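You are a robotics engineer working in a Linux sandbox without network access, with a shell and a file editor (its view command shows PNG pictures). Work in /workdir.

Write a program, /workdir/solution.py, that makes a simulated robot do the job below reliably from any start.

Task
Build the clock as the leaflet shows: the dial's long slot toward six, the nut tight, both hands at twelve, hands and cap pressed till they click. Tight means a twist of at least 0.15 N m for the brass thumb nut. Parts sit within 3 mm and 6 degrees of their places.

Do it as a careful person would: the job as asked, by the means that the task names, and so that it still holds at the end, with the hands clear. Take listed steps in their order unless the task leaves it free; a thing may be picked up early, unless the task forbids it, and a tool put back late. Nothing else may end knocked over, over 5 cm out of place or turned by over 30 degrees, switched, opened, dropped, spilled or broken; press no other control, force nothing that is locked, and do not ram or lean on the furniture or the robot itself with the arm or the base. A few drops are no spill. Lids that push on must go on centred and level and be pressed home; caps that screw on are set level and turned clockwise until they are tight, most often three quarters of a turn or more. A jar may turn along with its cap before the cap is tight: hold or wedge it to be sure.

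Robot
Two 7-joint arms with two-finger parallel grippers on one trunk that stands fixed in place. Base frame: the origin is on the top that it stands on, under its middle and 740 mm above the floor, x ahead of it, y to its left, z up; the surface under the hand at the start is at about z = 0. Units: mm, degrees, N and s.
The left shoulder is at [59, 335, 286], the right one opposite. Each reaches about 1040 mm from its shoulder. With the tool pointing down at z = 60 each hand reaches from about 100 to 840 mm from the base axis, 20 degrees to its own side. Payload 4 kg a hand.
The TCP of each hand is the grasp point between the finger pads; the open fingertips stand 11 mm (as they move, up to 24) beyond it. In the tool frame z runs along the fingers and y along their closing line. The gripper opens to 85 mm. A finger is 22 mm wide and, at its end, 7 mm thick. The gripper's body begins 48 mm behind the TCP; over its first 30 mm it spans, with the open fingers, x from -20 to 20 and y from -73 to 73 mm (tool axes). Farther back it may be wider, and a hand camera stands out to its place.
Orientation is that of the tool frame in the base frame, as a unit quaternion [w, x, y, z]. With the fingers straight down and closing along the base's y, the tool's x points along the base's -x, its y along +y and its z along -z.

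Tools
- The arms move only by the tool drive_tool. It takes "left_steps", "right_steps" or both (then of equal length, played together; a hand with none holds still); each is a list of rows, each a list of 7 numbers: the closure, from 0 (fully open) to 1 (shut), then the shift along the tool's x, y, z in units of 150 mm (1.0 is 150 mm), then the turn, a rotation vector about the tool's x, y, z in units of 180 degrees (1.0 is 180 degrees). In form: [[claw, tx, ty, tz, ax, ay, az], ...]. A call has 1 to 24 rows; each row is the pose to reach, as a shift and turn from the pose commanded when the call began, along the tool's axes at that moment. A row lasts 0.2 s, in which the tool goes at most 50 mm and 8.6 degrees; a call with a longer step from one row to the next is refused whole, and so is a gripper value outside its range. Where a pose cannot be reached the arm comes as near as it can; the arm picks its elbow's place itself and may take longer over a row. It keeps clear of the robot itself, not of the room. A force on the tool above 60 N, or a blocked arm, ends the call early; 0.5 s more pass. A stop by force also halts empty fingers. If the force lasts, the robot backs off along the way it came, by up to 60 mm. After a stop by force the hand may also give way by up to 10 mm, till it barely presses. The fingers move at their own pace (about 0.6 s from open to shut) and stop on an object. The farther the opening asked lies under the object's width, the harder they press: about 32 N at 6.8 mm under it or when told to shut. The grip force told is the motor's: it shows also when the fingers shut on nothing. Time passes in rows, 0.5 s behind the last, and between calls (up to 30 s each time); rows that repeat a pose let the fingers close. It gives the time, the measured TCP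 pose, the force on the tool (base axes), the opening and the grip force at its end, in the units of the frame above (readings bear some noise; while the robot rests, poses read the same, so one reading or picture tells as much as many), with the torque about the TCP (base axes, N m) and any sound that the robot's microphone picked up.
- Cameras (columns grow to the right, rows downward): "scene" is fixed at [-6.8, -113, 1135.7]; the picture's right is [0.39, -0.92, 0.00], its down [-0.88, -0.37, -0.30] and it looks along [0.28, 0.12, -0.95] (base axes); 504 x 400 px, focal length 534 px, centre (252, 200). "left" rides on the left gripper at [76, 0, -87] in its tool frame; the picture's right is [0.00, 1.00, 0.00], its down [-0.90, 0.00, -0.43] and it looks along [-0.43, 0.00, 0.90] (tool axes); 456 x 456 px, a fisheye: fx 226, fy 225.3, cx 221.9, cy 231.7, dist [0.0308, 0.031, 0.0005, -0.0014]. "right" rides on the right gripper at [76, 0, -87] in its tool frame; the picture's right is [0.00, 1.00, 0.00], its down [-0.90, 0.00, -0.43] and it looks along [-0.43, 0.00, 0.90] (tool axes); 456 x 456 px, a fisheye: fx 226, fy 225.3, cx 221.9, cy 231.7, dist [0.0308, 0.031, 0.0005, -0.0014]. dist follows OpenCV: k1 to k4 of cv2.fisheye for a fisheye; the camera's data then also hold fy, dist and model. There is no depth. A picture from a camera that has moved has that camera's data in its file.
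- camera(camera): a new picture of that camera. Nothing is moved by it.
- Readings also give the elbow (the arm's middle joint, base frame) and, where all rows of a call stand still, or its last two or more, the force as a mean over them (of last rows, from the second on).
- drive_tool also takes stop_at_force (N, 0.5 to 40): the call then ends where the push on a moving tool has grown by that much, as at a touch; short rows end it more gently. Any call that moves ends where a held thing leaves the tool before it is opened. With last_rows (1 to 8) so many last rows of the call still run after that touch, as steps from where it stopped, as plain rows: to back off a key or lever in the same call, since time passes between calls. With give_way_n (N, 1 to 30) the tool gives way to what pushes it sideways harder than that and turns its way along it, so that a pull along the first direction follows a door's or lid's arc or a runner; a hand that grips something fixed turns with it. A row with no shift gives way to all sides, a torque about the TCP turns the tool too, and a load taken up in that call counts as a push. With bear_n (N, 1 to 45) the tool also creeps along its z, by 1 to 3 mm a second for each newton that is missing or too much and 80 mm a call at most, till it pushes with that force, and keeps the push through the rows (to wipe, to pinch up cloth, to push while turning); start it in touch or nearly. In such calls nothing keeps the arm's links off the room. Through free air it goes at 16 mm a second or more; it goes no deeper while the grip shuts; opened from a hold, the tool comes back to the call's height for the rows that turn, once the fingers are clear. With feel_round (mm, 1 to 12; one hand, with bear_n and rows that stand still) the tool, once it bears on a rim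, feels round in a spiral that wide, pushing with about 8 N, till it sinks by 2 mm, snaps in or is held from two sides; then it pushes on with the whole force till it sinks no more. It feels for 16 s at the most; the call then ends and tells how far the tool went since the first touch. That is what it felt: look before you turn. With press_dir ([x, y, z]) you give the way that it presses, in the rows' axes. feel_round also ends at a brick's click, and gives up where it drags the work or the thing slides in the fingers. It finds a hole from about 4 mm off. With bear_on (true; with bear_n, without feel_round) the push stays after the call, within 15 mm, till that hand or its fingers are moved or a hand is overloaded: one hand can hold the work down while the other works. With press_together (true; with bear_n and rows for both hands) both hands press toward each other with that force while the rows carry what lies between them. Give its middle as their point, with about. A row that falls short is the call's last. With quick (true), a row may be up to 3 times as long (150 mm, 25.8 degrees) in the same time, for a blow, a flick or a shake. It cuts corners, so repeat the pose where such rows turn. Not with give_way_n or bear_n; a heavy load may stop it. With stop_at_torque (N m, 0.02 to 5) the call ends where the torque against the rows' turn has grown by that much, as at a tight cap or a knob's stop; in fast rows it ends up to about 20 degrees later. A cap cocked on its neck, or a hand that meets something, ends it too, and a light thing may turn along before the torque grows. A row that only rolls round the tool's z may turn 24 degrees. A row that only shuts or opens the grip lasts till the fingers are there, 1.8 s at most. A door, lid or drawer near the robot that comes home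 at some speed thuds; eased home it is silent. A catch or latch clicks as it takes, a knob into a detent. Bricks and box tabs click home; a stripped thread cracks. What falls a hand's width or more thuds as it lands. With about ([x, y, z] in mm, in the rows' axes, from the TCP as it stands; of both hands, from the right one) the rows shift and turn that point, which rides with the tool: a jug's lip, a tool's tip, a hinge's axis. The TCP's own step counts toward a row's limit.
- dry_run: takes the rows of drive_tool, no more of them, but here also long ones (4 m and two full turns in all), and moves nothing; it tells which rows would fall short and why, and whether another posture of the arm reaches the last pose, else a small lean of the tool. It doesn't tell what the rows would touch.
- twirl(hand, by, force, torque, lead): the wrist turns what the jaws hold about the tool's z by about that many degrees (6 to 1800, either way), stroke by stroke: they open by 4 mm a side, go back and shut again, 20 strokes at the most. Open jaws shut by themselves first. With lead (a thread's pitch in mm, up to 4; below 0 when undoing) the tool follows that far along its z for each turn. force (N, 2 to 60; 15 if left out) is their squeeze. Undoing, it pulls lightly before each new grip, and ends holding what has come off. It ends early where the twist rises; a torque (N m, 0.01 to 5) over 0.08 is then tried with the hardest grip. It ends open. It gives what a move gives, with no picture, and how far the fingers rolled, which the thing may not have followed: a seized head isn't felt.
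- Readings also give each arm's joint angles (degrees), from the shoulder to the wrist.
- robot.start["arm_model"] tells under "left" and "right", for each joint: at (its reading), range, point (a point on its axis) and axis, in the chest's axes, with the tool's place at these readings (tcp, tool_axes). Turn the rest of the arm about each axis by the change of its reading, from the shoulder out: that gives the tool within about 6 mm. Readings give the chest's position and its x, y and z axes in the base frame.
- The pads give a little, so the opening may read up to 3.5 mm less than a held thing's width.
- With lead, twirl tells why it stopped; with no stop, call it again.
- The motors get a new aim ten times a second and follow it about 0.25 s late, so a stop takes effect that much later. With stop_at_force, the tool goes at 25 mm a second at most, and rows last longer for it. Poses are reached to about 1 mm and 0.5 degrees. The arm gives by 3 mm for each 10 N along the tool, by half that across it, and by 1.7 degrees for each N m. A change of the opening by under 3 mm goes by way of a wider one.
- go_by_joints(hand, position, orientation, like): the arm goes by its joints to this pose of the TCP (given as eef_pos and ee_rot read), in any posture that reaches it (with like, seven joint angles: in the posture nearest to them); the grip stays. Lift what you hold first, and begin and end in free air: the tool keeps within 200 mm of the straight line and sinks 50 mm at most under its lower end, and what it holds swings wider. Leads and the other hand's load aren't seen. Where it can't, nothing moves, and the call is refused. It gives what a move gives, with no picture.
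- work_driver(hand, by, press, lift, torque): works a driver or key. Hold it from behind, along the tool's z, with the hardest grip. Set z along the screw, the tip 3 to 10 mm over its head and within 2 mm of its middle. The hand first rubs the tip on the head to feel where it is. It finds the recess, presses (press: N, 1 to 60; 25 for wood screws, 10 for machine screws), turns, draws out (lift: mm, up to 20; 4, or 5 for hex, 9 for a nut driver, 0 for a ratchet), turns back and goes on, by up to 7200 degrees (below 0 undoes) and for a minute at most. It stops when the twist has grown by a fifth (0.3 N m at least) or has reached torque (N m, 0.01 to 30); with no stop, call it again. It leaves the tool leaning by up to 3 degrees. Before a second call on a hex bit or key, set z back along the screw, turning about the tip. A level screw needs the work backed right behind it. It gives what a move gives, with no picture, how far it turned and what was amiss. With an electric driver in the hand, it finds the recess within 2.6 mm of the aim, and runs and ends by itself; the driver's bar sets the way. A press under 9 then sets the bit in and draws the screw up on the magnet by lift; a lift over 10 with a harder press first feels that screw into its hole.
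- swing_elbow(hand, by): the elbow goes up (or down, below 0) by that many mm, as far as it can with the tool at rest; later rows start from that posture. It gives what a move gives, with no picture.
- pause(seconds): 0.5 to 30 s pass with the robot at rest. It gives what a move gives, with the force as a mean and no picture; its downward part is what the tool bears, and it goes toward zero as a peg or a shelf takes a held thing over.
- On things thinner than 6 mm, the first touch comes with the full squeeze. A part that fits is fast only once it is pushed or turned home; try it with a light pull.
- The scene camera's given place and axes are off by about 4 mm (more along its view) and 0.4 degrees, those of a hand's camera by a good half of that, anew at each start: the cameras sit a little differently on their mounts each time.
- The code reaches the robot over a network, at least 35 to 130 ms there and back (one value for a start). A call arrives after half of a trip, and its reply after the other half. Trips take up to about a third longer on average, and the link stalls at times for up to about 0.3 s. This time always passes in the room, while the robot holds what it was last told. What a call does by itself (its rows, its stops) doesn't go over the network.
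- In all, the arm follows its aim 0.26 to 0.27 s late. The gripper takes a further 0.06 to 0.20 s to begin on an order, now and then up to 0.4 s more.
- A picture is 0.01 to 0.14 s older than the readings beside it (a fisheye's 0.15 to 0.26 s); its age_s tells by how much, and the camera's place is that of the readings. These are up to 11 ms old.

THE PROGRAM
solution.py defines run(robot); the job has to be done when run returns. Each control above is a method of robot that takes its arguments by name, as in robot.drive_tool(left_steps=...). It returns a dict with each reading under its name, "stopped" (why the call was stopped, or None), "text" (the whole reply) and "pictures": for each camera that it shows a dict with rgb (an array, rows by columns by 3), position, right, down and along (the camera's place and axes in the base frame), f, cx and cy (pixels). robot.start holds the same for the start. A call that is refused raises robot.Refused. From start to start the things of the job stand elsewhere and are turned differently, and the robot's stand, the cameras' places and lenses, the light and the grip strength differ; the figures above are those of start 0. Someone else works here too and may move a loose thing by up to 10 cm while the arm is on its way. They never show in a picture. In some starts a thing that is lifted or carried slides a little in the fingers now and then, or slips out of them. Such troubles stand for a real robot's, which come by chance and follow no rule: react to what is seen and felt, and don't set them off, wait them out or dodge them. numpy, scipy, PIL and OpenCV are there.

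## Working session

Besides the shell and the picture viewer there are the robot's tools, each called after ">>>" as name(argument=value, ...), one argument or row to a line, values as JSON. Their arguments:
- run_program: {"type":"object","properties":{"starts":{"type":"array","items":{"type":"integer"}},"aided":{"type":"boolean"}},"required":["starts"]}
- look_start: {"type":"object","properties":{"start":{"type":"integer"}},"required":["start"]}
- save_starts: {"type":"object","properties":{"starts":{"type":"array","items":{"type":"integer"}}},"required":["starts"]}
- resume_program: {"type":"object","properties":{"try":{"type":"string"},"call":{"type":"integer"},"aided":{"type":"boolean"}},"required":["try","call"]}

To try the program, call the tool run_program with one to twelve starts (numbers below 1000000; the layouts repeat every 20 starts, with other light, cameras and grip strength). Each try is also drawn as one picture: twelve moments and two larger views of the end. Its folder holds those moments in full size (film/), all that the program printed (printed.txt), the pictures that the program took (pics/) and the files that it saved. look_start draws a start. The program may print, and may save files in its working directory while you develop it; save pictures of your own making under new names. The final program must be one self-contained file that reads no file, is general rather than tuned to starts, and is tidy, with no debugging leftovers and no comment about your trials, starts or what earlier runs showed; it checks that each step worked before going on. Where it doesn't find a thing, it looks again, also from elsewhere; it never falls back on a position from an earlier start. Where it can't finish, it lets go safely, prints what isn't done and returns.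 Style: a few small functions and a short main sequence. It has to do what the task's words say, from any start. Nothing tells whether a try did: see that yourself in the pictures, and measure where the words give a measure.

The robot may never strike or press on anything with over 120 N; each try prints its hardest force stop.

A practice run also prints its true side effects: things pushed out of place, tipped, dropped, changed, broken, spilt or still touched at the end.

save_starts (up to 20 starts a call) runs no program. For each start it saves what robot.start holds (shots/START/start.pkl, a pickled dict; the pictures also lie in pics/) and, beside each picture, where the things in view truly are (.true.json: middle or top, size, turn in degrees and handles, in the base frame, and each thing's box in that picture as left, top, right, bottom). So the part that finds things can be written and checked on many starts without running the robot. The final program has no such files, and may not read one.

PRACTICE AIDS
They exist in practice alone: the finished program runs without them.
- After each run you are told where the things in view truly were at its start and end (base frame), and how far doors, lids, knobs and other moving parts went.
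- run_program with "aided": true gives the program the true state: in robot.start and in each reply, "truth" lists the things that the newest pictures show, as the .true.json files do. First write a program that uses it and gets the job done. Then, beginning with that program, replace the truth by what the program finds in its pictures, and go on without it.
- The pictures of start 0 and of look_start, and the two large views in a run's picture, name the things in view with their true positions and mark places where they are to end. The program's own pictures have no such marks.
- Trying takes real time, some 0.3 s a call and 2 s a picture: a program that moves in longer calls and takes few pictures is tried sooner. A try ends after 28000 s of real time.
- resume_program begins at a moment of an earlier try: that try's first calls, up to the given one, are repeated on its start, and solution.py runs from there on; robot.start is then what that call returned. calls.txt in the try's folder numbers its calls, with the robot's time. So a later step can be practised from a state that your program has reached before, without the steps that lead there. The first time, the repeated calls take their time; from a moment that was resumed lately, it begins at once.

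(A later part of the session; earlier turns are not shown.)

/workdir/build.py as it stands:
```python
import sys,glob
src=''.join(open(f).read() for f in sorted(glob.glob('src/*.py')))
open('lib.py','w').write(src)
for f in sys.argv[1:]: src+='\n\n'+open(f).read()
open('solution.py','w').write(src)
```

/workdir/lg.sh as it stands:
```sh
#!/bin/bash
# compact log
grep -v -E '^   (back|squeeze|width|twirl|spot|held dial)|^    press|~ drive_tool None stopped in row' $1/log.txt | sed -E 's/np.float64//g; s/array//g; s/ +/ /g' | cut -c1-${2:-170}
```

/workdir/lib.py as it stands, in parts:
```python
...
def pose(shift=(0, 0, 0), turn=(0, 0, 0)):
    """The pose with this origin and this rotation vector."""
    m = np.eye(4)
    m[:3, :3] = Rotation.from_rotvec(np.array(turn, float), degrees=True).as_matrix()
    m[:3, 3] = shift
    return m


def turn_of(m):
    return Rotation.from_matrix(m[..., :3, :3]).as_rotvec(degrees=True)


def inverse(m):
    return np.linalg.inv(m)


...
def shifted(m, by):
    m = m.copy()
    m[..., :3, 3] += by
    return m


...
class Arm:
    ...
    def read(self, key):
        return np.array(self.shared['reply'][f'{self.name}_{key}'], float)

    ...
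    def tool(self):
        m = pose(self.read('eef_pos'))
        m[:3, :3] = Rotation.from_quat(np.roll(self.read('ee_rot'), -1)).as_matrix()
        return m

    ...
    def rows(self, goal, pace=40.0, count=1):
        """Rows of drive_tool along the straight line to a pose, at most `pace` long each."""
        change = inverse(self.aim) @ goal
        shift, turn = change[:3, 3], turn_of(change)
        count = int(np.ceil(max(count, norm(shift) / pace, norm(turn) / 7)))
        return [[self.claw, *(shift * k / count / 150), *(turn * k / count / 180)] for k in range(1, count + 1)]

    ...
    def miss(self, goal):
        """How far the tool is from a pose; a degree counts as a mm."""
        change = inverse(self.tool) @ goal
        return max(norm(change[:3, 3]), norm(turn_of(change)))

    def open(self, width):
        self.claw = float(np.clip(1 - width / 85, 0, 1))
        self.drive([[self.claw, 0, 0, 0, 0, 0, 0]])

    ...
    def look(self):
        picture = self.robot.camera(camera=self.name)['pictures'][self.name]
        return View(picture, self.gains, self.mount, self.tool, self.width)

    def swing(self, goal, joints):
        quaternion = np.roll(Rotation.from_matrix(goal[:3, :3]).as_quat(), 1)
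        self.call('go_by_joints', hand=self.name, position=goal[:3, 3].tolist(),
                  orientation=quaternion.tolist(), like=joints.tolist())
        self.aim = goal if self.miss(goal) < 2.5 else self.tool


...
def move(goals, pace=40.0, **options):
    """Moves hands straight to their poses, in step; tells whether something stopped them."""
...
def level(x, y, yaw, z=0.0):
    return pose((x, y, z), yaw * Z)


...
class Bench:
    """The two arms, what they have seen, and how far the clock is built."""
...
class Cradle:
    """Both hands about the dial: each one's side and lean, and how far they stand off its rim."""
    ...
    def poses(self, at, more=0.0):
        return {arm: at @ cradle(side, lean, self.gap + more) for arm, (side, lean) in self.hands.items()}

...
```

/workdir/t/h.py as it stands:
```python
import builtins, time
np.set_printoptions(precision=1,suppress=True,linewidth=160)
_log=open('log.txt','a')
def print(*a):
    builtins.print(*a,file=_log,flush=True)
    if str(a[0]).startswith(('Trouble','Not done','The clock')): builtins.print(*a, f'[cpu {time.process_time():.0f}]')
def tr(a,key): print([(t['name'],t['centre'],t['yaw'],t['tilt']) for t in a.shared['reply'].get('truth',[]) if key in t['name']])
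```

View /workdir/runs/035_start75/film.png

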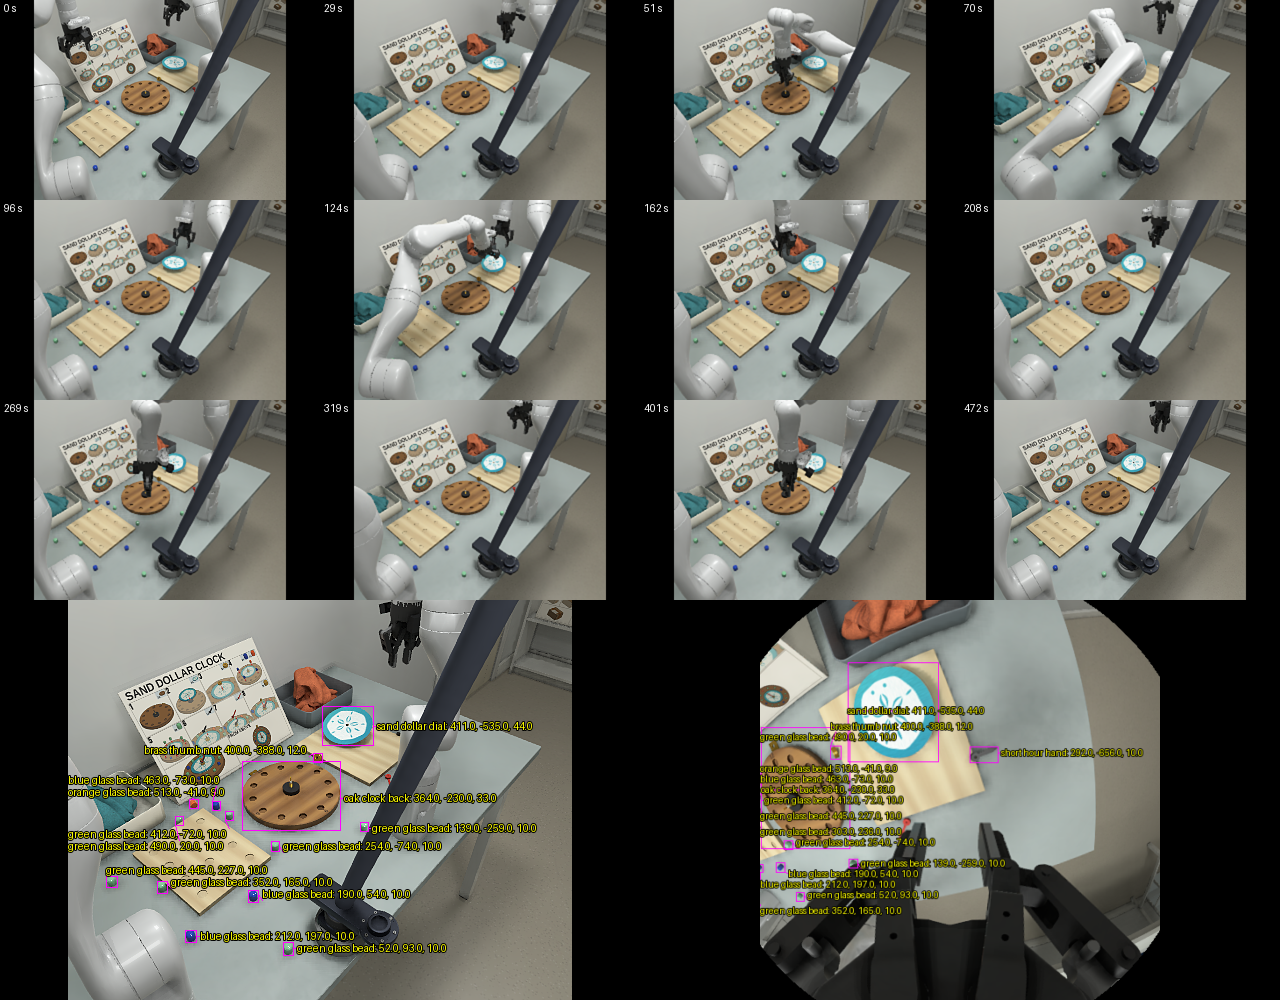

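```bash
cd /workdir && for d in data/029_* data/033_* runs/034_* runs/035_*; do [ -f $d/log.txt ] && echo "$d $(grep -E '^   (cradle|squeeze|held dial)|Trouble: the (dial|fingers met something beside the dial)|^   spin' $d/log.txt | head -14 | sed -E 's/np.float64//g; s/array//g; s/ +/ /g; s/([0-9]\.[0-9])[0-9]+/\1/g; s/squeeze //; s/[()]//g' | tr '\n' '|' | cut -c1-260)"; done
```

```text
data/029_start17  cradle [[105., 22.], [285., 15.]] 0.0| 11.2| 12.5| 12.8| 10.2| held dial [-0. -0.4 -0.6] [-0.1 -0.1 1.4] 0.7| spin 80.0 -0.4 [-1. -0.5 2.2]| spin 80.0 -0.4 [ 0.2 -0.1 2.9]| spin 19.1 -0.6 [0.1 0. 3.9]|
data/029_start2  cradle [[105., 15.], [285., 15.]] 0.0| 12.8| 15.5| 14.4| 12.2| held dial [-0.5 0.3 -0.4] [-0.7 -0.5 1.8] 0.7| spin -80.0 -0.2 [1.1 0.7 1.6]| spin -80.0 -0.0 [0.9 1.7 2.1]| spin -24.9 -0.3 [-1.6 1.9 5.4]|
data/029_start6  cradle [[105., 15.], [285., 15.]] 20.0| 14.6| 11.6| 10.8| 13.8| held dial [ 0.4 0.6 -1.8] [-1.3 0.9 21.1] 0.4| spin -24.1 -0.2 [ 0.7 -2.4 3. ]|
data/033_start20  cradle [[95., 15.], [275., 15.]] 40.0| 8.8| 9.6| 9.4| 9.7| 7.0| held dial [-0.4 0.3 -0.3] [-0.1 -0.4 38.9] 0.5| spin -46.2 -0.4 [-0.3 0.8 3.7]|
data/033_start21  cradle [[105., 15.], [285., 15.]] 1.8| 12.6| 10.9| 10.0| 10.9| 10.3| held dial [-1.2 0.4 -0. ] [-0.6 0.6 0.1] 0.4| spin -3.7 -0.2 [-0.1 0.7 2.6]|
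data/033_start22  cradle [[105., 15.], [285., 15.]] 0.0| 8.2| 7.6| 6.9| 9.9| 6.7| held dial [-1.2 -0.4 -1.3] [ 0.8 -1. 0.7] 0.5| spin -80.0 -0.3 [-0.4 1. 2.4]| spin -80.0 -0.2 [-0.1 1.4 4.2]| spin -22.6 -0.1 [0.6 0.4 2.9]|
data/033_start24  cradle [[105., 15.], [285., 15.]] 40.0| 8.9| 8.5| 8.1| 8.4| 7.3| held dial [-1.4 -0.1 -1.2] [-0.8 0.7 40.7] 0.5| spin -43.4 -0.4 [-0.4 0.4 3.7]|
data/033_start26  cradle [[105., 15.], [285., 15.]] 20.0| 11.7| 13.2| 9.6| 12.3| 13.6| held dial [-0.2 0.8 0.2] [-2.9 -0.2 21.6] 0.5| spin -23.1 -0.2 [0. 1.2 1.8]|
data/033_start28  cradle [[100., 15.], [280., 15.]] 20.0| 9.7| 9.2| 7.2| 9.0| 10.2| held dial [-1.1 0.1 -1.3] [-0. 0.2 19.9] 0.7| spin -23.7 -0.3 [-0.1 0.4 2.3]|
data/033_start35  cradle [[105., 37.], [285., 15.]] -0.0| 10.4| 12.5| 10.7| 12.3| 12.5| held dial [0.4 0.6 0.9] [ 0.1 -0.3 0.9] 0.6|
data/033_start37  cradle [[105., 22.], [285., 15.]] 0.0| 14.5| 14.8| 10.0| 11.1| 9.7| held dial [-0.5 -0.1 0.3] [-0.9 -0.3 1. ] 0.7| spin 80.0 -0.3 [-0.5 0.5 2.5]| spin 80.0 -0.3 [-1.2 0.3 3.1]| spin 18.1 -0.2 [-0.7 1. 1.2]|
runs/034_start40  cradle [[95., 15.], [275., 15.]] 40.0| 10.2| 10.0| 11.1| 10.0| 9.8| held dial [-1.7 0.8 -0.4] [-0.5 -0.6 38.6] 0.5| spin -45.4 -0.3 [-0.8 0.7 3.6]| spin -4.3 -0.6 [0.4 1.3 4. ]|
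runs/034_start42  cradle [[100., 15.], [280., 15.]] 0.0| 7.0| 11.0| 12.3| 9.2| 7.4| held dial [-2. -0.6 -1.6] [-0.3 1.1 -0.7] 0.6| spin -80.0 -0.4 [-0.8 0.5 3.7]| spin -80.0 -0.5 [ 1. -0.7 2.2]| spin -19.9 -0.4 [-0.9 2. 4. ]|
runs/034_start45  cradle [[95., 15.], [275., 15.]] 0.1| 13.9| 12.0| 8.3| 11.8| 9.8| held dial [-0.6 -0.4 -0.4] [-0.5 -0.1 -0.7] 0.5| spin 3.7 -0.2 [-0.9 0. 4. ]|
runs/034_start46  cradle [[105., 15.], [285., 15.]] 20.0| 10.8| 11.9| 12.7| 13.7| 11.3| held dial [-0.4 -0.2 -2.5] [-1.7 0.2 20.7] 0.5| spin -22.4 -0.4 [-0.7 1.5 5. ]|
runs/034_start48  cradle [[100., 15.], [280., 15.]] 40.0| 10.3| 8.9| 9.9| 10.7| 10.0| held dial [-1.2 0.9 -0.4] [-1.2 -1.3 39.9] 0.5| spin -43.6 -0.4 [-0.4 0.8 4.4]|
runs/034_start50 
runs/034_start55  cradle [[105., 37.], [285., 15.]] 0.4| 8.8| 9.4| 3.2| 3.7| 3.7| held dial [0.6 1.8 1.5] [1.2 0.7 0.9] 0.2|Trouble: the dial is not on the shaft.|
runs/034_start57  cradle [[105., 22.], [285., 15.]] 0.0| 12.4| 11.6| 10.4| 11.7| 11.1| held dial [-0.9 -0.3 -0.4] [-0.3 -0.5 1. ] 0.8| spin 80.0 -0.2 [-1.2 1.5 4.3]| spin 80.0 -0.3 [-1. -0.8 4.4]| spin 16.1 -0.2 [-1. 0.3 1.8]|
runs/035_start62  cradle [[105., 15.], [285., 15.]] 0.0| 10.2| 8.9| 9.9| 10.3| 9.3| held dial [-0.7 -0.1 -0.6] [-1.9 -0.9 1.7] 0.6| spin -80.0 -0.3 [0. 0.7 3. ]| spin -80.0 -0.2 [-0.9 0.4 2.7]| spin -23.1 -0.3 [-0.4 0.6 3.2]|
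runs/035_start65  cradle [[95., 15.], [275., 15.]] 0.0| 13.1| 11.4| 12.2| 10.5| 13.6| held dial [-0.8 1. -1.2] [ 0.1 0.4 -1. ] 0.6|
runs/035_start66  cradle [[105., 15.], [285., 15.]] 20.0| 10.5| 8.9| 8.2| 7.3| 9.1| held dial [-0.5 1.6 -1.1] [-1.2 -0.3 20. ] 0.5| spin -22.4 -0.4 [-0.7 0.7 3.6]| spin -3.1 -0.4 [-1.8 0.3 4. ]|
runs/035_start68  cradle [[100., 15.], [280., 15.]] 40.0| 10.3| 8.3| 7.7| 8.3| 8.0| held dial [-1.4 0. 0.4] [-0.5 -0.4 40. ] 0.6| spin -43.9 -0.7 [-1.7 0.3 2.8]|
runs/035_start70  cradle [[110., 15.], [285., 15.]] -3.2| 10.8| 9.4| 10.1| 9.7| 8.7| held dial [-0.7 1.5 -1.2] [-1.7 0.5 0.3] 0.5| spin -3.5 -0.3 [-1.2 1.1 4.8]|
runs/035_start74  cradle [[105., 15.], [285., 15.]] -0.6| 16.4| 12.9| 14.1| 15.6| 16.6| held dial [-1.5 0.6 -1.9] [-1.6 -0.2 0.1] 0.6|
runs/035_start75  cradle [[105., 37.], [285., 15.]] -0.3| -0.1|Trouble: the dial slipped from the hands.| cradle [[145., 22.], [315., 15.]] -0.7|Trouble: the fingers met something beside the dial.|
runs/035_start77  cradle [[105., 22.], [285., 15.]] 0.0| 12.6| 12.8| 14.7| 14.6| 13.8| held dial [-1.4 1.8 -0.4] [-1. -0.1 0.8] 0.5| spin 80.0 -0.4 [-0.7 -0.9 2.9]| spin 80.0 -0.4 [-0.1 0.9 2.8]| spin 21.7 -0.4 [0.2 0.3 2.9]|
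```

```bash
cd /workdir && grep -h REFUSED runs/035_start*/log.txt | sed -E 's/ +/ /g; s/it found no way there; nothing moved/noway/' | cut -c1-200 | awk 'NR%2==1' | head -20; cat mont.py
```

```text
REFUSED right noway [ 98. 47. 53. 87. -35. 73. -144.] [ 115. 65. 74. 93. -65. 74. -149.] [161.7 161. 68. ]
REFUSED left noway [ 40. 13. -1. 116. 1. 52. -2.] [ 77. 62. -0. 44. 0. 74. -107.] [ 209.5 -327.7 83.3]
REFUSED left noway [ 66. 67. -40. 43. 37. 79. 148.] [ 65. 55. -30. 58. 26. 73. 132.] [ 203.3 -277.1 127.4]
REFUSED left noway [ 64. 17. 32. 120. 0. 50. 46.] [ 80. 67. 0. 34. -0. 79. -13.] [ 182.5 -354.7 82.3]
REFUSED left noway [ 64. 17. 32. 120. 0. 50. 46.] [ 80. 67. -0. 34. -0. 79. -73.] [ 182.5 -354.7 83.6]
REFUSED right noway [ 54. 15. -1. 100. 9. 69. -86.] [ 78. 60. -0. 52. -0. 69. -18.] [193.8 312.1 76.7]
REFUSED right noway [ 54. 15. -1. 100. 9. 69. -86.] [ 78. 60. -0. 52. -0. 69. -78.] [193.8 312.1 76.7]
REFUSED right noway [ 54. 15. -1. 100. 9. 69. -86.] [ 96. 68. 55. 52. -50. 79. -145.] [193.8 312.1 76.7]
REFUSED right noway [ 54. 15. -1. 100. 9. 69. -86.] [ 78. 60. -0. 52. -0. 69. -108.] [193.8 312.1 76.7]
REFUSED right noway [ 68. 28. 22. 89. -2. 68. -104.] [ 78. 60. 0. 51. -0. 69. -93.] [194.4 312.1 76.7]
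REFUSED right noway [ 68. 28. 22. 89. -2. 68. -104.] [ 78. 60. 0. 51. -0. 69. -33.] [194.4 312.1 76.7]
REFUSED right noway [ 68. 28. 22. 89. -2. 68. -104.] [ 96. 68. 55. 51. -50. 79. -145.] [194.4 312.1 76.7]
REFUSED right noway [ 68. 28. 22. 89. -2. 68. -104.] [78. 60. 0. 51. -0. 69. 12.] [194.4 312.1 76.7]
REFUSED right noway [ 64. 19. 31. 108. -2. 56. -64.] [ 78. 60. -0. 51. -0. 69. -33.] [194.2 312.5 76.7]
REFUSED right noway [ 64. 19. 31. 108. -2. 56. -64.] [78. 60. -0. 51. -0. 69. 12.] [194.2 312.5 76.7]
REFUSED right noway [ 64. 19. 31. 108. -2. 56. -64.] [ 96. 68. 55. 51. -50. 79. -146.] [194.2 312.5 76.7]
REFUSED left noway [ 76. 67. 0. 39. 20. 42. -54.] [ 113. 46. 77. 108. -3. 54. -131.] [377.9 96.3 233.4]
import sys
from PIL import Image
def mont(files,out,cols,scale=1,crop=None):
    ims=[Image.open(f).convert('RGB') if isinstance(f,str) else f for f in files]
    if crop: ims=[i.crop(crop) for i in ims]
    ims=[i.resize((int(i.width*scale),int(i.height*scale)),Image.LANCZOS) for i in ims]
    w=max(i.width for i in ims);h=max(i.height for i in ims)
    M=Image.new('RGB',(w*cols,h*((len(ims)+cols-1)//cols)))
    for k,i in enumerate(ims): M.paste(i,(w*(k%cols),h*(k//cols)))
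    M.save(out)
if __name__=='__main__':
    mont(sys.argv[4:],sys.argv[1],int(sys.argv[2]),float(sys.argv[3]))
```

```bash
cd /workdir && awk '$2>72 && $2<140' runs/035_start75/calls.txt | tr '\n' ';' | sed 's/drive_tool/d/g; s/go_by_joints/J/g; s/ s / /g'; ls runs/035_start75/pics | grep png | sed -n 20,40p | tr '\n' ' '; python3 mont.py v/a.png 2 1.3 runs/035_start75/film/05_124s.png runs/035_start75/film/06_162s.png; python3 -c "
from PIL import Image; print(Image.open('runs/035_start75/film/05_124s.png').size)"
```

```text
50 72.2 d;51 72.2 camera;52 77.0 J;53 81.5 J;54 83.1 d;55 83.2 camera;56 86.3 J;57 86.3 camera;58 89.9 d;59 94.6 J;60 95.7 d;61 99.9 J;62 104.4 J;63 107.1 d;64 109.6 d;65 110.6 d;66 111.4 d;67 112.1 d;68 112.9 d;69 113.6 d;70 114.4 d;71 115.2 d;72 116.1 d;73 116.9 d;74 117.6 d;75 119.0 d;76 120.7 d;77 121.6 d;78 122.6 d;79 124.4 d;80 126.7 d;81 127.9 d;82 132.7 J;83 138.5 J;84 138.6 camera;054_left.png 057_left.png 060_left.png 062_left.png 068_right.png 070_right.png 104_left.png 107_left.png 109_left.png 111_left.png 116_right.png 118_right.png 121_right.png 123_right.png 126_right.png 128_right.png 136_left.png 138_left.png 141_left.png 143_left.png 147_right.png (640, 400)
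```

```bash
cd /workdir && cat > t/e40.py <<'EOF'
def run(robot):
    B=Bench(robot); L,R=B.arms
    for a in B.arms: a.claw=1-66/85
    hands=Cradle({L:(105,37),R:(285,15)}); start=pose((412.1,-543.2,36))
    for a,g in hands.poses(start,8).items(): print(a.name,a.miss(g),a.read('joint angles')); a.aim=g
    def st(tag,at):
        print(tag,round(hands.gap,1),'sq',round(hands.squeeze,1),*[((a.tool-g)[:3,3],a.read('contact_force'),round(a.width,1)) for a,g in hands.poses(at).items()], [(t['centre'],t['tilt']) for t in B.shared['reply'].get('truth',[]) if 'dial' in t['name']])
    for hands.gap in np.arange(1.5,-8,-0.7):
        move(hands.poses(start),4); st('close',start)
        if hands.squeeze>11: break
    L.look(); R.look()
    for z in (2,4,7,10,14,20,30,45):
        move(hands.poses(shifted(start,z*Z)),4); B.shared['reply']=robot.camera(camera='right') | {} if False else B.shared['reply']; st(f'lift {z}',shifted(start,z*Z))
        if z in (7,20): L.look(); R.look()
EOF
python3 build.py t/h.py t/e40.py
```

```text
(no output)
```

>>> resume_program(
  try="035_start75",
  call=64,
  aided=true,
)

```text
start 75: the program crashed; ended at 110 s after 0 calls; force stops 0; side effects: none; picture: runs/036_start75/film.png
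truly, at the start (base frame, mm): oak clock back middle [364.0, -230.0, 33.0], turned -90.0 degrees; orange glass bead middle [513.0, -41.0, 9.0], turned 64.0 degrees; green glass bead middle [445.0, 227.0, 10.0], turned -81.0 degrees; green glass bead middle [254.0, -74.0, 10.0], turned -102.0 degrees; blue glass bead middle [190.0, 54.0, 10.0], turned -18.0 degrees; green glass bead middle [303.0, 236.0, 10.0], turned 166.0 degrees; green glass bead middle [412.0, -72.0, 10.0], turned 140.0 degrees; blue glass bead middle [463.0, -73.0, 10.0], turned 72.0 degrees; green glass bead middle [52.0, 93.0, 10.0], turned 59.0 degrees; green glass bead middle [490.0, 20.0, 10.0], turned -148.0 degrees; blue glass bead middle [212.0, 197.0, 10.0], turned -13.0 degrees; green glass bead middle [352.0, 165.0, 10.0], turned -31.0 degrees; green glass bead middle [139.0, -259.0, 10.0], turned 82.0 degrees; sand dollar dial middle [413.0, -545.0, 38.0], turned -90.0 degrees; brass thumb nut middle [400.0, -389.0, 12.0], turned -172.0 degrees; short hour hand middle [293.0, -656.0, 10.0], turned -178.0 degrees
truly, at the end (base frame, mm): oak clock back middle [364.0, -230.0, 33.0], turned -90.0 degrees; orange glass bead middle [513.0, -41.0, 9.0], turned 64.0 degrees; green glass bead middle [445.0, 227.0, 10.0], turned -81.0 degrees; green glass bead middle [254.0, -74.0, 10.0], turned -102.0 degrees; blue glass bead middle [190.0, 54.0, 10.0], turned -18.0 degrees; green glass bead middle [303.0, 236.0, 10.0], turned 166.0 degrees; green glass bead middle [412.0, -72.0, 10.0], turned 140.0 degrees; blue glass bead middle [463.0, -73.0, 10.0], turned 72.0 degrees; green glass bead middle [52.0, 93.0, 10.0], turned 59.0 degrees; green glass bead middle [490.0, 20.0, 10.0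], turned -148.0 degrees; blue glass bead middle [212.0, 197.0, 10.0], turned -13.0 degrees; green glass bead middle [352.0, 165.0, 10.0], turned -31.0 degrees; green glass bead middle [139.0, -259.0, 10.0], turned 82.0 degrees; sand dollar dial middle [413.0, -545.0, 38.0], turned -90.0 degrees; brass thumb nut middle [400.0, -389.0, 12.0], turned -172.0 degrees; short hour hand middle [293.0, -656.0, 10.0], turned -178.0 degrees
Traceback (most recent call last):
  File "solution.py", line 1993, in run
    B=Bench(robot); L,R=B.arms
  File "solution.py", line 1057, in __init__
    self.arms = [Arm(robot, name, self.shared) for name in ('left', 'right')]
                 ~~~^^^^^^^^^^^^^^^^^^^^^^^^^^
  File "solution.py", line 213, in __init__
    self.gains, self.mount = colour_gains(robot.start['pictures'][name]), np.zeros(6)
                                          ~~~~~~~~~~~~~~~~~~~~~~~^^^^^^
KeyError: 'left'
```

```bash
cd /workdir && cat > t/rs.py <<'EOF'
import re
def resumed(robot, rundir, back=None, stand=None, widths=None):
    pics=robot.start.setdefault('pictures',{})
    for n in ('left','right'):
        if n not in pics: pics[n]=robot.camera(camera=n)['pictures'][n]
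    B=Bench(robot)
    log=open(f'/workdir/runs/{rundir}/log.txt').read()
    for a in B.arms:
        a.mount[:]=eval(re.findall(r'cal '+a.name+r' (\[[^\]]*\])',log)[-1]); a.claw=1-a.width/85 if a.read('finger_force')<5 else 1.0
    if back: B.back=level(*back)
    if stand: B.stand=np.array([*stand,36.]); B.dial=pose(B.stand)
    return B
EOF
sed -i "s/B=Bench(robot); L,R=B.arms/B=resumed(robot,'035_start75'); L,R=B.arms/; s/B.shared\['reply'\]=robot.camera(camera='right') | {} if False else B.shared\['reply'\]; //" t/e40.py; python3 build.py t/h.py t/rs.py t/e40.py
```

```text
(no output)
```

>>> resume_program(
  try="035_start75",
  call=64,
  aided=true,
)

```text
start 75: the program ran to its end; ended at 127 s after 27 calls; force stops 0; side effects: clock dial is still touched; picture: runs/037_start75/film.png
truly, at the start (base frame, mm): oak clock back middle [364.0, -230.0, 33.0], turned -90.0 degrees; orange glass bead middle [513.0, -41.0, 9.0], turned 64.0 degrees; green glass bead middle [445.0, 227.0, 10.0], turned -81.0 degrees; green glass bead middle [254.0, -74.0, 10.0], turned -102.0 degrees; blue glass bead middle [190.0, 54.0, 10.0], turned -18.0 degrees; green glass bead middle [303.0, 236.0, 10.0], turned 166.0 degrees; green glass bead middle [412.0, -72.0, 10.0], turned 140.0 degrees; blue glass bead middle [463.0, -73.0, 10.0], turned 72.0 degrees; green glass bead middle [52.0, 93.0, 10.0], turned 59.0 degrees; green glass bead middle [490.0, 20.0, 10.0], turned -148.0 degrees; blue glass bead middle [212.0, 197.0, 10.0], turned -13.0 degrees; green glass bead middle [352.0, 165.0, 10.0], turned -31.0 degrees; green glass bead middle [139.0, -259.0, 10.0], turned 82.0 degrees; sand dollar dial middle [413.0, -545.0, 38.0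], turned -90.0 degrees; brass thumb nut middle [400.0, -389.0, 12.0], turned -172.0 degrees; short hour hand middle [293.0, -656.0, 10.0], turned -178.0 degrees
truly, at the end (base frame, mm): oak clock back middle [364.0, -230.0, 33.0], turned -90.0 degrees; green glass bead middle [254.0, -74.0, 10.0], turned -102.0 degrees; blue glass bead middle [190.0, 54.0, 10.0], turned -18.0 degrees; green glass bead middle [412.0, -72.0, 10.0], turned 140.0 degrees; blue glass bead middle [463.0, -73.0, 10.0], turned 72.0 degrees; green glass bead middle [52.0, 93.0, 10.0], turned 59.0 degrees; blue glass bead middle [212.0, 197.0, 10.0], turned -13.0 degrees; green glass bead middle [352.0, 165.0, 10.0], turned -31.0 degrees; green glass bead middle [139.0, -259.0, 10.0], turned 82.0 degrees; sand dollar dial middle [412.0, -544.0, 84.0], turned -89.0 degrees; brass thumb nut middle [400.0, -389.0, 12.0], turned -171.0 degrees; short hour hand middle [292.0, -656.0, 10.0], turned -178.0 degrees; long minute hand middle [184.0, -436.0, 3.0], turned 45.0 degrees; brass centre cap middle [125.0, -458.0, 6.0], turned -1.0 degrees; dial board middle [357.0, -514.0, 22.0], turned -90.0 degrees; orange t-shirt middle [617.0, -609.0, 41.0], its own corners (two of the hem, then the upper outer ends) [[599.0, -640.0, 5.0], [605.0, -581.0, 6.0], [588.0, -513.0, 5.0], [652.0, -672.0, 5.0]], the middle of its top edge [610.0, -575.0, 63.0], 16% lying open
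```

```bash
cd /workdir && cat runs/037_start75/log.txt | sed -E 's/np.float64//g; s/array//g; s/ +/ /g; s/[()]//g' | cut -c1-200; ls runs/037_start75/pics/*.png | tail -6; python3 mont.py v/a.png 3 1 $(ls runs/037_start75/pics/*left.png | tail -3) $(ls runs/037_start75/pics/*right.png | tail -3)
```

```text
left 0.8774306217425415 [ 52.8 74.3 -38.4 48.7 50.2 31.1 -15.2]
right 0.5115808619446892 [-53.2 51.1 -16.9 83.8 5.4 59.3 142.5]
close 1.5 sq 0.6 [-0.3, -0.6, 0. ], [ 1.1, 0.2, -0.6], 66.7 [-0.2, 0.1, -0.4], [ 0.7, -0.5, 0.4], 66.5 [[413.0, -545.0, 38.0], 0, [358.0, -515.0, 22.0], 0]
close 0.8 sq 0.1 [ 0.3, -0.2, -0.2], [-0.3, 0.2, 0.4], 66.7 [-0.5, 0.2, -0.6], [ 0.6, 0.3, -0.3], 66.5 [[413.0, -545.0, 38.0], 0, [358.0, -515.0, 22.0], 0]
close 0.1 sq 0.7 [ 0.3, -0.9, -0.4], [-0.7, 0. , 0.1], 66.7 [-0.9, 0.1, -0.5], [ 0.1, -0.6, -1. ], 66.5 [[412.0, -544.0, 38.0], 0, [358.0, -515.0, 22.0], 0]
close -0.6 sq -0.2 [ 0.6, -0.1, 0. ], [ 0.1, -0.4, -0.3], 66.7 [-0.7, -0.5, -0.5], [ 1. , 0. , -0.5], 66.5 [[412.0, -544.0, 38.0], 0, [358.0, -515.0, 22.0], 0]
close -1.3 sq 2.5 [-0.3, -0.6, -0.5], [-0.4, -0.2, 0.1], 66.7 [-0.3, -0.4, -0.6], [ 1.5, -2.3, -1.1], 66.5 [[412.0, -544.0, 38.0], 0, [358.0, -515.0, 22.0], 0]
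close -2.0 sq 3.5 [-0.5, 0.3, -0.8], [-1.2, 1. , -0.6], 66.7 [-0.7, -0.6, -0. ], [ 1.5, -2. , -2.1], 66.5 [[412.0, -544.0, 38.0], 0, [358.0, -514.0, 22.0], 0]
close -2.7 sq 6.8 [-0.8, 0.8, -0.3], [-0.9, 2.4, -1.1], 66.7 [-0.1, -1.1, -0.2], [ 1.6, -4. , -0.9], 66.5 [[412.0, -543.0, 38.0], 0, [358.0, -514.0, 22.0], 0]
close -3.4 sq 6.9 [-0.8, 1.1, -0.7], [-1. , 3.9, -0.9], 66.9 [ 0.1, -1.7, -0.1], [ 0.8, -2.8, -1.1], 66.5 [[412.0, -543.0, 38.0], 0, [358.0, -514.0, 22.0], 0]
close -4.1 sq 9.9 [-0.7, 1.3, -0.3], [-2.4, 4.9, -1.1], 66.9 [ 0.9, -2.9, -0.2], [ 1.7, -4.3, -1.4], 66.5 [[412.0, -544.0, 38.0], 0, [358.0, -514.0, 22.0], 0]
close -4.8 sq 9.6 [-1. , 2. , -0.5], [-1.9, 4.3, -0.7], 66.9 [ 0.9, -3.5, 0.2], [ 2.2, -4.5, -0.2], 66.5 [[412.0, -544.0, 38.0], 0, [358.0, -514.0, 22.0], 0]
close -5.5 sq 12.9 [-1.6, 1.7, -0.7], [-2.8, 6.1, -0.9], 66.9 [ 0.7, -4.3, -0.1], [ 3.3, -5.6, -0.9], 66.8 [[411.0, -544.0, 39.0], 0, [357.0, -514.0, 22.0], 0]
lift 2 -5.5 sq 13.8 [-1.4, 1.9, -1.9], [-3.5, 6.7, -1. ], 67.1 [ 0.9, -4.2, 0.8], [ 2.6, -5.9, -0.1], 66.8 [[411.0, -544.0, 40.0], 1, [357.0, -514.0, 22.0], 0]
lift 4 -5.5 sq 14.2 [-1.1, 1.7, -2.7], [-3.1, 6.8, -1.4], 67.1 [ 1.6, -4.3, 0.6], [ 3.5, -6.1, -0.6], 66.8 [[412.0, -544.0, 42.0], 1, [357.0, -514.0, 22.0], 0]
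lift 7 -5.5 sq 14.9 [-1.1, 1.7, -1.9], [-3.3, 7.1, -1.1], 67.2 [ 1.1, -4.3, 0.9], [ 3.3, -6.6, -0.9], 66.8 [[412.0, -544.0, 45.0], 1, [357.0, -514.0, 22.0], 0]
lift 10 -5.5 sq 13.7 [-0.7, 1.5, -1.4], [-2.7, 6.2, -1.6], 67.2 [ 2.1, -4.5, 0.3], [ 3.6, -6.2, 0.2], 66.8 [[412.0, -544.0, 48.0], 0, [357.0, -514.0, 22.0], 0]
lift 14 -5.5 sq 15.3 [-1.6, 1.4, -2.1], [-2.9, 6.8, -1.5], 67.2 [ 0.7, -4.4, -0.2], [ 3.7, -7.2, -0.4], 66.8 [[411.0, -544.0, 52.0], 0, [357.0, -514.0, 22.0], 0]
lift 20 -5.5 sq 16.1 [-1.4, 1.5, -1.5], [-2.3, 8. , -1.2], 67.2 [ 1.3, -4.4, 0.7], [ 2.6, -7.3, -0.2], 66.8 [[412.0, -544.0, 58.0], 1, [357.0, -514.0, 22.0], 0]
lift 30 -5.5 sq 13.1 [-1.5, 2.2, -1. ], [-2.9, 6.3, -1.6], 67.2 [ 0.8, -3.8, 0.4], [ 4.1, -5.4, -1.6], 66.8 [[412.0, -544.0, 69.0], 0, [357.0, -514.0, 22.0], 0]
lift 45 -5.5 sq 14.4 [-1.5, 1.8, -0.5], [-2.1, 6.8, 0.3], 67.2 [ 0.8, -3.9, -0.3], [ 4. , -6.5, -0.4], 66.8 [[412.0, -544.0, 84.0], 0, [357.0, -514.0, 22.0], 0]
runs/037_start75/pics/098_left.png
runs/037_start75/pics/099_right.png
runs/037_start75/pics/103_left.png
runs/037_start75/pics/104_right.png
runs/037_start75/pics/108_left.png
runs/037_start75/pics/109_right.png
```

View /workdir/v/a.png

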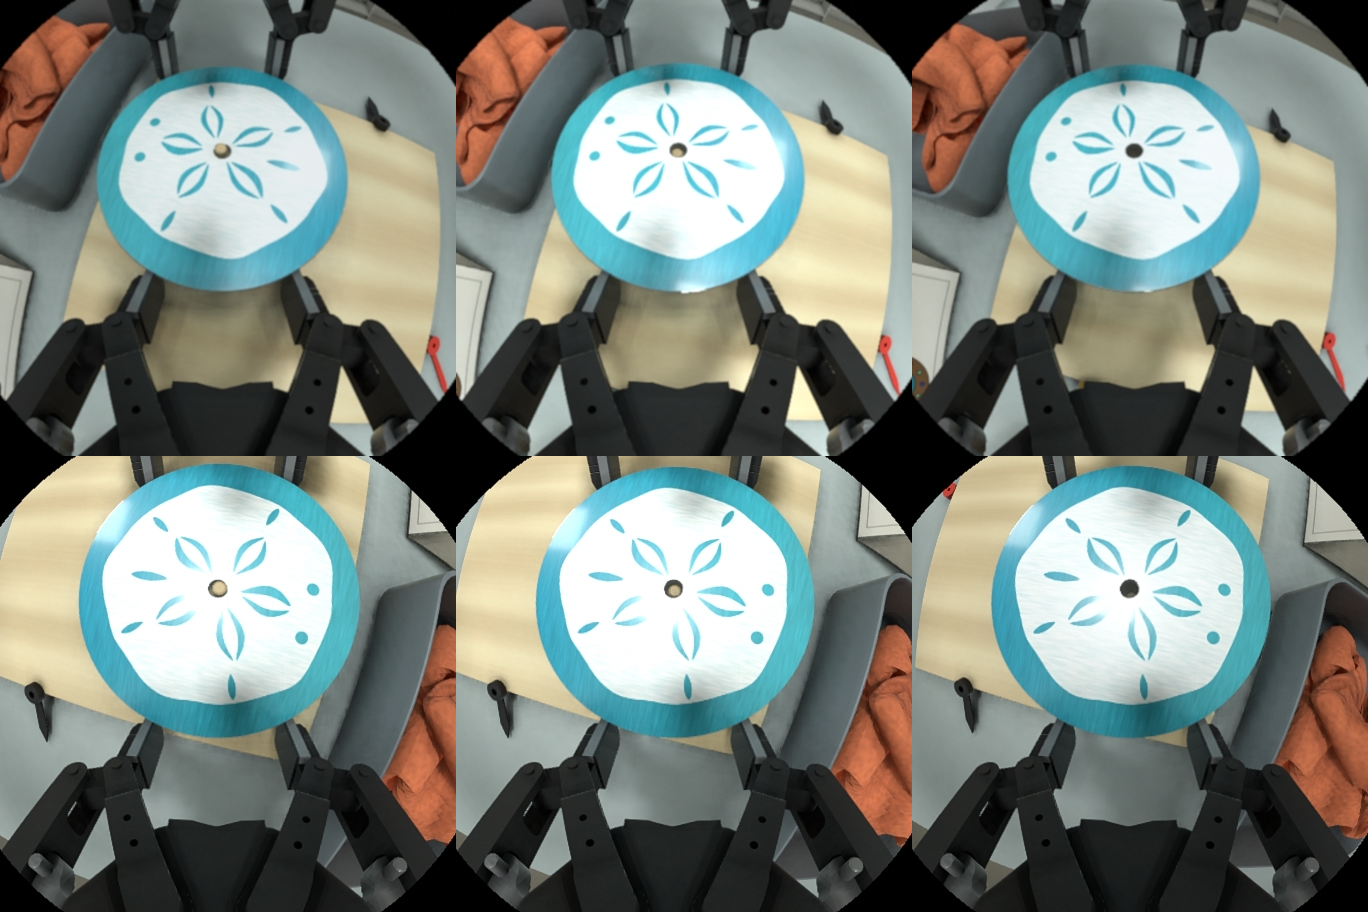

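```bash
cd /workdir && cat > t/e41.py <<'EOF'
def run(robot):
    B=resumed(robot,'035_start75'); L,R=B.arms
    for a in B.arms: a.claw=1-66/85
    hands=Cradle({L:(105,37),R:(285,15)},-4.8); start=pose((412.1,-543.2,36))
    for a,g in hands.poses(shifted(start,14*Z)).items(): print(a.name,a.miss(g),a.read('joint angles')); a.aim=g
    def st(tag,at):
        print(tag,round(hands.gap,1),'sq',round(hands.squeeze,1),*[((a.tool-g)[:3,3],turn_of(a.tool@inverse(g)),a.read('contact_force'),a.read('joint angles')) for a,g in hands.poses(at).items()], [(t['centre'],t['tilt']) for t in B.shared['reply'].get('truth',[]) if 'dollar' in t['name']],B.shared['reply']['time'])
    st('14',shifted(start,14*Z))
    move(hands.poses(shifted(start,45*Z)),15); st('45',shifted(start,45*Z))
    print(B.shared['reply']['text'][:300])
EOF
python3 build.py t/h.py t/rs.py t/e41.py
```

```text
(no output)
```

>>> resume_program(
  try="035_start75",
  call=75,
  aided=true,
)

```text
start 75: the program ran to its end; ended at 121 s after 3 calls; force stops 0; side effects: clock dial is still touched; picture: runs/038_start75/film.png
truly, at the start (base frame, mm): oak clock back middle [364.0, -230.0, 33.0], turned -90.0 degrees; orange glass bead middle [513.0, -41.0, 9.0], turned 64.0 degrees; green glass bead middle [445.0, 227.0, 10.0], turned -81.0 degrees; green glass bead middle [254.0, -74.0, 10.0], turned -102.0 degrees; blue glass bead middle [190.0, 54.0, 10.0], turned -18.0 degrees; green glass bead middle [303.0, 236.0, 10.0], turned 166.0 degrees; green glass bead middle [412.0, -72.0, 10.0], turned 140.0 degrees; blue glass bead middle [463.0, -73.0, 10.0], turned 72.0 degrees; green glass bead middle [52.0, 93.0, 10.0], turned 59.0 degrees; green glass bead middle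 [490.0, 20.0, 10.0], turned -148.0 degrees; blue glass bead middle [212.0, 197.0, 10.0], turned -13.0 degrees; green glass bead middle [352.0, 165.0, 10.0], turned -31.0 degrees; green glass bead middle [139.0, -259.0, 10.0], turned 82.0 degrees; sand dollar dial middle [413.0, -545.0, 38.0], turned -90.0 degrees; brass thumb nut middle [400.0, -389.0, 12.0], turned -172.0 degrees; short hour hand middle [293.0, -656.0, 10.0], turned -178.0 degrees
truly, at the end (base frame, mm): oak clock back middle [364.0, -230.0, 33.0], turned -90.0 degrees; green glass bead middle [254.0, -74.0, 10.0], turned -102.0 degrees; blue glass bead middle [190.0, 54.0, 10.0], turned -18.0 degrees; green glass bead middle [412.0, -72.0, 10.0], turned 140.0 degrees; blue glass bead middle [463.0, -73.0, 10.0], turned 72.0 degrees; green glass bead middle [52.0, 93.0, 10.0], turned 59.0 degrees; blue glass bead middle [212.0, 197.0, 10.0], turned -13.0 degrees; green glass bead middle [352.0, 165.0, 10.0], turned -31.0 degrees; green glass bead middle [139.0, -259.0, 10.0], turned 82.0 degrees; sand dollar dial middle [408.0, -545.0, 81.0], turned -87.0 degrees; brass thumb nut middle [400.0, -388.0, 12.0], turned -171.0 degrees; short hour hand middle [292.0, -655.0, 10.0], turned -178.0 degrees; long minute hand middle [184.0, -436.0, 3.0], turned 45.0 degrees; brass centre cap middle [125.0, -458.0, 6.0], turned -1.0 degrees; dial board middle [357.0, -514.0, 22.0], turned -90.0 degrees; orange t-shirt middle [617.0, -609.0, 41.0], its own corners (two of the hem, then the upper outer ends) [[599.0, -640.0, 5.0], [605.0, -581.0, 6.0], [588.0, -513.0, 5.0], [652.0, -672.0, 5.0]], the middle of its top edge [610.0, -575.0, 63.0], 16% lying open
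```

```bash
cd /workdir && cat runs/038_start75/log.txt | sed -E 's/np.float64//g; s/array//g; s/ +/ /g; s/[()]//g' | cut -c1-400;  python3 mont.py v/a.png 2 1 $(ls runs/038_start75/pics/*left.png | tail -1) $(ls runs/038_start75/pics/*right.png | tail -1)
```

```text
left 2.6549058108600287 [ 53.5 74.9 -40.1 44.6 48.8 34.2 -11.6]
right 3.680085032983043 [-53.1 48.6 -17.3 85.9 5.3 59.1 141.7]
14 -4.8 sq 14.1 [-1.4, 2. , -1.1], [ 0.3, -0.2, -0.3], [-2.3, 6.4, -1.1], [ 53.5, 74.9, -40.1, 44.6, 48.8, 34.2, -11.6] [ 0.7, -3.6, 0.5], [-0.4, -0. , -0.1], [ 2.1, -7. , -1.1], [-53.1, 48.6, -17.3, 85.9, 5.3, 59.1, 141.7] [[411.0, -544.0, 52.0], 1] 119.0
45 -4.8 sq 14.1 [ 2.3, 2.4, -1.8], [ 0.2, -0. , -0. ], [-1.4, 6.8, 0.1], [ 53.2, 72.8, -41.1, 43.6, 47.4, 37.1, -10.4] [-1.3, -4.5, 1.3], [-0.4, -0.1, -0. ], [ 1. , -7.2, -1. ], [-53.6, 45.8, -17.9, 84.7, 4.9, 63.2, 141.7] [[408.0, -545.0, 81.0], 8] 120.8
time: 120.8
left_eef_pos: [394.3, -465.8, 81.0]
left_ee_rot: [0.192, 0.753, -0.578, 0.251]
left_contact_force: [-1.4, 6.8, 0.1]
left_ft_torque: [0.04, 0.03, 0.1]
left_gripper_width: 68.3
left_finger_force: 5.1
left_joint angles: [53.2, 72.8, -41.1, 43.6, 47.4, 37.1, -10.4]
left_elbow: [306.2, 14.1, 
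```

```bash
cd /workdir; ./lg.sh runs/035_start66 175 | sed -n '/green bead at 11/,$p' | head -40; echo ------; ./lg.sh runs/035_start68 175 | sed -n '/done the hour/,$p' | head -24
```

```text
== done the green bead at 11 1059.3
 saw hour hand right [ 139. -560. 10.] (([ 121.2, -549.5, -0. ]), (3.0)) [(0.0, 0.81, 0.71), (3.0, 0.86, 0.79), (18.0, 0.75, 0.7), (165.0, 0.75, 0.69)]
 pick right lean 27.0 yaw 101.0 cost 15.4
Trouble: the hour hand is not in the fingers.
 on shaft hour hand [ 1.9 3.2 40.6] -72.8 0.41 0.28
 saw hour hand right [ 139. -561. 10.] (([ 122.8, -548.9, 0.1]), (0.0)) [(0.0, 0.98, 0.73)]
 pick right lean 12.0 yaw -109.0 cost 17.5
 ~ go_by_joints None stopped (right hand): the held thing left the tool; the commanded pose
Trouble: the hour hand slipped in the fingers.
 on shaft hour hand [ 0.4 3.4 40.6] -70.5 0.45 0.3
 saw hour hand right [ 150. -593. 10.] (([ 143.8, -582.2, 1.9]), (0.0)) [(0.0, 0.83, 0.66), (2.0, 0.8, 0.69), (177.0, 0.76, 0.63), (11.0, 0.78, 0.57)]
 pick right lean 12.0 yaw 136.0 cost 4.6
 held hour hand [-0.4 0.1 0.1] [-0.4 -0. -0. ] 0.79
 lower [0. 0.] 0.8 (([-0.2, -0.5]), ([ 0.6, -0.4, -0.8]))
 ~ drive_tool snap None
 on shaft hour hand [-0.2 0. 48.3] -0.3 0.84 0.69
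== done the hour hand 1366.5
 saw minute hand right [ 263. -323. 10.] (([ 238.1, -309.8, 12.6]), (0.0)) [(0.0, 0.92, 0.9)]
 pick left lean 0.0 yaw 140.0 cost 0.3
 held minute hand [-0.4 0.6 -0. ] [-0. 0. 0.1] 0.93
 lower [0. 0.] 4.2 (([ 0.5, -0.4]), ([-0.4, 0.1, 1. ]))
 lower [0.8 0. ] 4.4 (([ 1.4, -0. ]), ([0.9, 0.2, 0.2]))
 lower [0.4 0.7] 4.3 (([0.5, 0.9]), ([0.3, 0.6, 0. ]))
 lower [-0.4 0.7] 4.1 (([0.4, 1. ]), ([-0.2, 1.1, 0.2]))
 lower [-0.8 0. ] 0.0 (([-0.9, -0.6]), ([ 0.6, -0.1, -0.5]))
 ~ drive_tool snap None
 on shaft minute hand [-0.2 -0.2 54.8] 0.0 0.91 0.77
== done the minute hand 1451.1
 saw cap right [ 200. -365. 10.] (([ 204.4, -363.6, 11.2]), (0.0)) [(0.0, 0.69, 0.81), (25.0, 0.68, 0.76), (176.0, 0.71, 0.75), (97.0, 0.61, 0.75)]
 pick left lean 24.0 yaw -120.0 cost 7.6
 held cap [-2. 0.7 0.7] [-0. 0. 0.] 1.0
 lower [0. 0.] 0.9 (([ 0.7, -0.5]), ([ 0.2, -0.4, 0.3]))
 ~ drive_tool snap None
 on shaft cap [ 0.2 -0.2 61. ] -0.0 0.82 0.58
== done the cap 1511.5
The clock is built.
------
== done the hour hand 1398.5
 saw minute hand right [ 183. -381. 10.] (([ 182.8, -354.7, 13. ]), (0.0)) [(0.0, 1.0, 0.9)]
REFUSED left it found no way there; nothing moved [ 64. 17. 32. 120. 0. 50. 46.] [ 80. 67. 0. 34. -0. 79. -13.] [ 182.5 -354.7 82.3]
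REFUSED left it found no way there; nothing moved [ 64. 17. 32. 120. 0. 50. 46.] [80. 67. -0. 34. -0. 79. 17.] [ 182.5 -354.7 82.3]
REFUSED left it found no way there; nothing moved [ 64. 17. 32. 120. 0. 50. 46.] [ 80. 67. -0. 34. -0. 79. -73.] [ 182.5 -354.7 83.6]
REFUSED left it found no way there; nothing moved [ 64. 17. 32. 120. 0. 50. 46.] [ 83. 67. 13. 34. -13. 80. -159.] [ 182.5 -354.7 82.3]
 pick left lean 24.0 yaw 38.0 cost 12.2
 ~ go_by_joints thud stopped (left hand): the held thing left the tool; the commanded pose 
Trouble: the minute hand slipped in the fingers.
 on shaft minute hand [ 0.2 -0.2 47.6] 0.7 0.4 0.3
 saw minute hand right [ 171. -275. 10.] (([ 196.3, -271.5, 0.4]), (0.0)) [(0.0, 0.88, 0.73)]
 pick left lean 12.0 yaw 73.0 cost 14.5
 held minute hand [ 0.7 -0.4 0.2] [-0. -0. 0.1] 0.94
 lower [0. 0.] 0.1 (([0.2, 0.3]), ([-0.3, -0.6, 0.2]))
 ~ drive_tool snap None
 on shaft minute hand [ 0.8 0.3 54.5] 0.1 0.85 0.77
== done the minute hand 1579.0
 saw cap right [ 139. -390. 10.] (([ 143.4, -387.7, 12.1]), (0.0)) [(0.0, 1.0, 0.89)]
 pick right lean 45.0 yaw 120.0 cost 8.1
 down right [350. -0. 1.5] tilt 0.0 lean 45.0
 saw cap right [350. 0. 7.] (([349.2, 0.5, -1.1]), (0.0)) [(0.0, 0.8, 0.74), (20.0, 0.85, 0.75), (24.0, 0.66, 0.75), (175.0, 0.82, 0.74)]
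 pick left lean 0.0 yaw -150.0 cost 0.0
 held cap [-0.9 0.5 -0. ] [-0. 0. 0.] 0.9
 lower [0. 0.] 0.8 (([0.1, 0.5]), ([-0.4, -0.3, -0.2]))
```

```bash
cd /workdir && ./lg.sh runs/035_start70 175 | grep -B4 -A8 'nut slipped'; echo -----; ./lg.sh runs/035_start74 175 | grep -B4 -A5 '^Trouble'
```

```text
 dial [351.1 -30.8 34.1] -0.9 0.9 0.72
== done the long slot toward six 194.6
 saw nut right [ 450. -229. 10.] (([ 449.7, -230.5, 12.4]), (0.0)) [(0.0, 0.96, 0.86)]
 pick right lean 0.0 yaw 150.0 cost 0.1
Trouble: the nut slipped in the fingers.
 on shaft nut [-0.4 3. 49.9] -0.0 0.33 0.01
 saw nut right [ 454. -143. 10.] (([ 456.2, -143.1, -0.3]), (0.0)) [(0.0, 0.84, 0.81), (7.0, 0.85, 0.86), (0.0, 0.85, 0.86), (35.0, 0.57, 0.85)]
 pick right lean 0.0 yaw 150.0 cost 1.5
 held nut [ 0.5 -1.1 -0. ] [ 0. -0. 0.] 0.83
 lower [0. 0.] 0.5 (([-0.2, -0.1]), ([-1.6, -0.2, -1.2]))
 on shaft nut [ 0. -0. 45.] 0.0 0.89 0.73
== done the nut on the thread 352.1
 on shaft nut [-0. -0. 44.5] -0.0 0.83 0.66
-----
 socket 1 [ 2. -1.] 0.79
== done the green bead at 1 634.4
 saw green bead left [258. 283. 10.] (([258.1, 282.4, 0.3]), (0.0)) [(0.0, 0.79, 0.75), (179.0, 0.74, 0.74), (51.0, 0.64, 0.72), (27.0, 0.53, 0.72)]
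 pick right lean 0.0 yaw 105.0 cost 4.2
Trouble: the green bead is not in the fingers.
 socket 2 [ 3. -1.] 0.35
 socket 2 [-4. -3.] 0.37
 socket 2 [-1. 5.] 0.39
 saw green bead right [226. 23. 10.] (([226.5, 22.5, 0.7]), (0.0)) [(0.0, 0.74, 0.79), (178.0, 0.74, 0.79), (50.0, 0.62, 0.74), (56.0, 0.61, 0.74)]
 pick right lean 0.0 yaw -60.0 cost 4.4
--
 pick left lean 36.0 yaw -97.0 cost 14.9
REFUSED left it found no way there; nothing moved [ 75. 30. 25. 108. -8. 70. -91.] [ 116. 59. 29. 99. 20. 63. -140.] [210.4 -12.6 68.4]
 down left [210.6 -1.9 3.2] tilt 12.0 lean 43.0
 saw green bead left [210. 0. 12.] (([210.1, -7. , 2.2]), (0.0)) [(0.0, 0.57, 0.68), (16.0, 0.75, 0.7), (170.0, 0.78, 0.7), (82.0, 0.53, 0.61)]
Trouble: the green bead cannot be grasped where it lies.
 socket 11 [-3. -3.] 0.43
 socket 11 [-1. -1.] 0.4
 socket 11 [-4. 5.] 0.27
 saw green bead right [211. -8. 10.] (([212. , -7.5, 1.6]), (0.0)) [(0.0, 0.57, 0.72), (23.0, 0.75, 0.78), (170.0, 0.67, 0.75), (88.0, 0.56, 0.72)]
 pick right lean 0.0 yaw -165.0 cost 4.2
--
 on shaft hour hand [ 1.1 0.2 46.5] 0.7 0.79 0.7
== done the hour hand 1186.5
 saw minute hand right [ 192. -358. 10.] (([ 201.2, -329.6, 0.5]), (0.0)) [(0.0, 0.99, 0.84)]
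 pick left lean 0.0 yaw 80.0 cost 4.4
Trouble: the fingers met something beside the minute hand.
 on shaft minute hand [ 0.3 -0.2 49.6] -2.3 0.52 0.28
 saw minute hand right [ 191. -358. 10.] (([ 200.8, -329.5, -0.1]), (0.0)) [(0.0, 0.99, 0.84)]
 pick left lean 0.0 yaw 80.0 cost 4.8
Trouble: the fingers met something beside the minute hand.
 on shaft minute hand [ 0.4 -0.3 48.9] -2.0 0.49 0.27
 saw minute hand right [ 192. -358. 10.] (([ 200.7, -329.6, 0.6]), (0.0)) [(0.0, 1.0, 0.84)]
 pick left lean 0.0 yaw 65.0 cost 4.3
 held minute hand [-0.2 -0.8 -0. ] [-0. 0. 0.5] 0.9
 lower [0. 0.] -0.1 (([-0.2, 0.3]), ([0. , 0.4, 0.7]))
```

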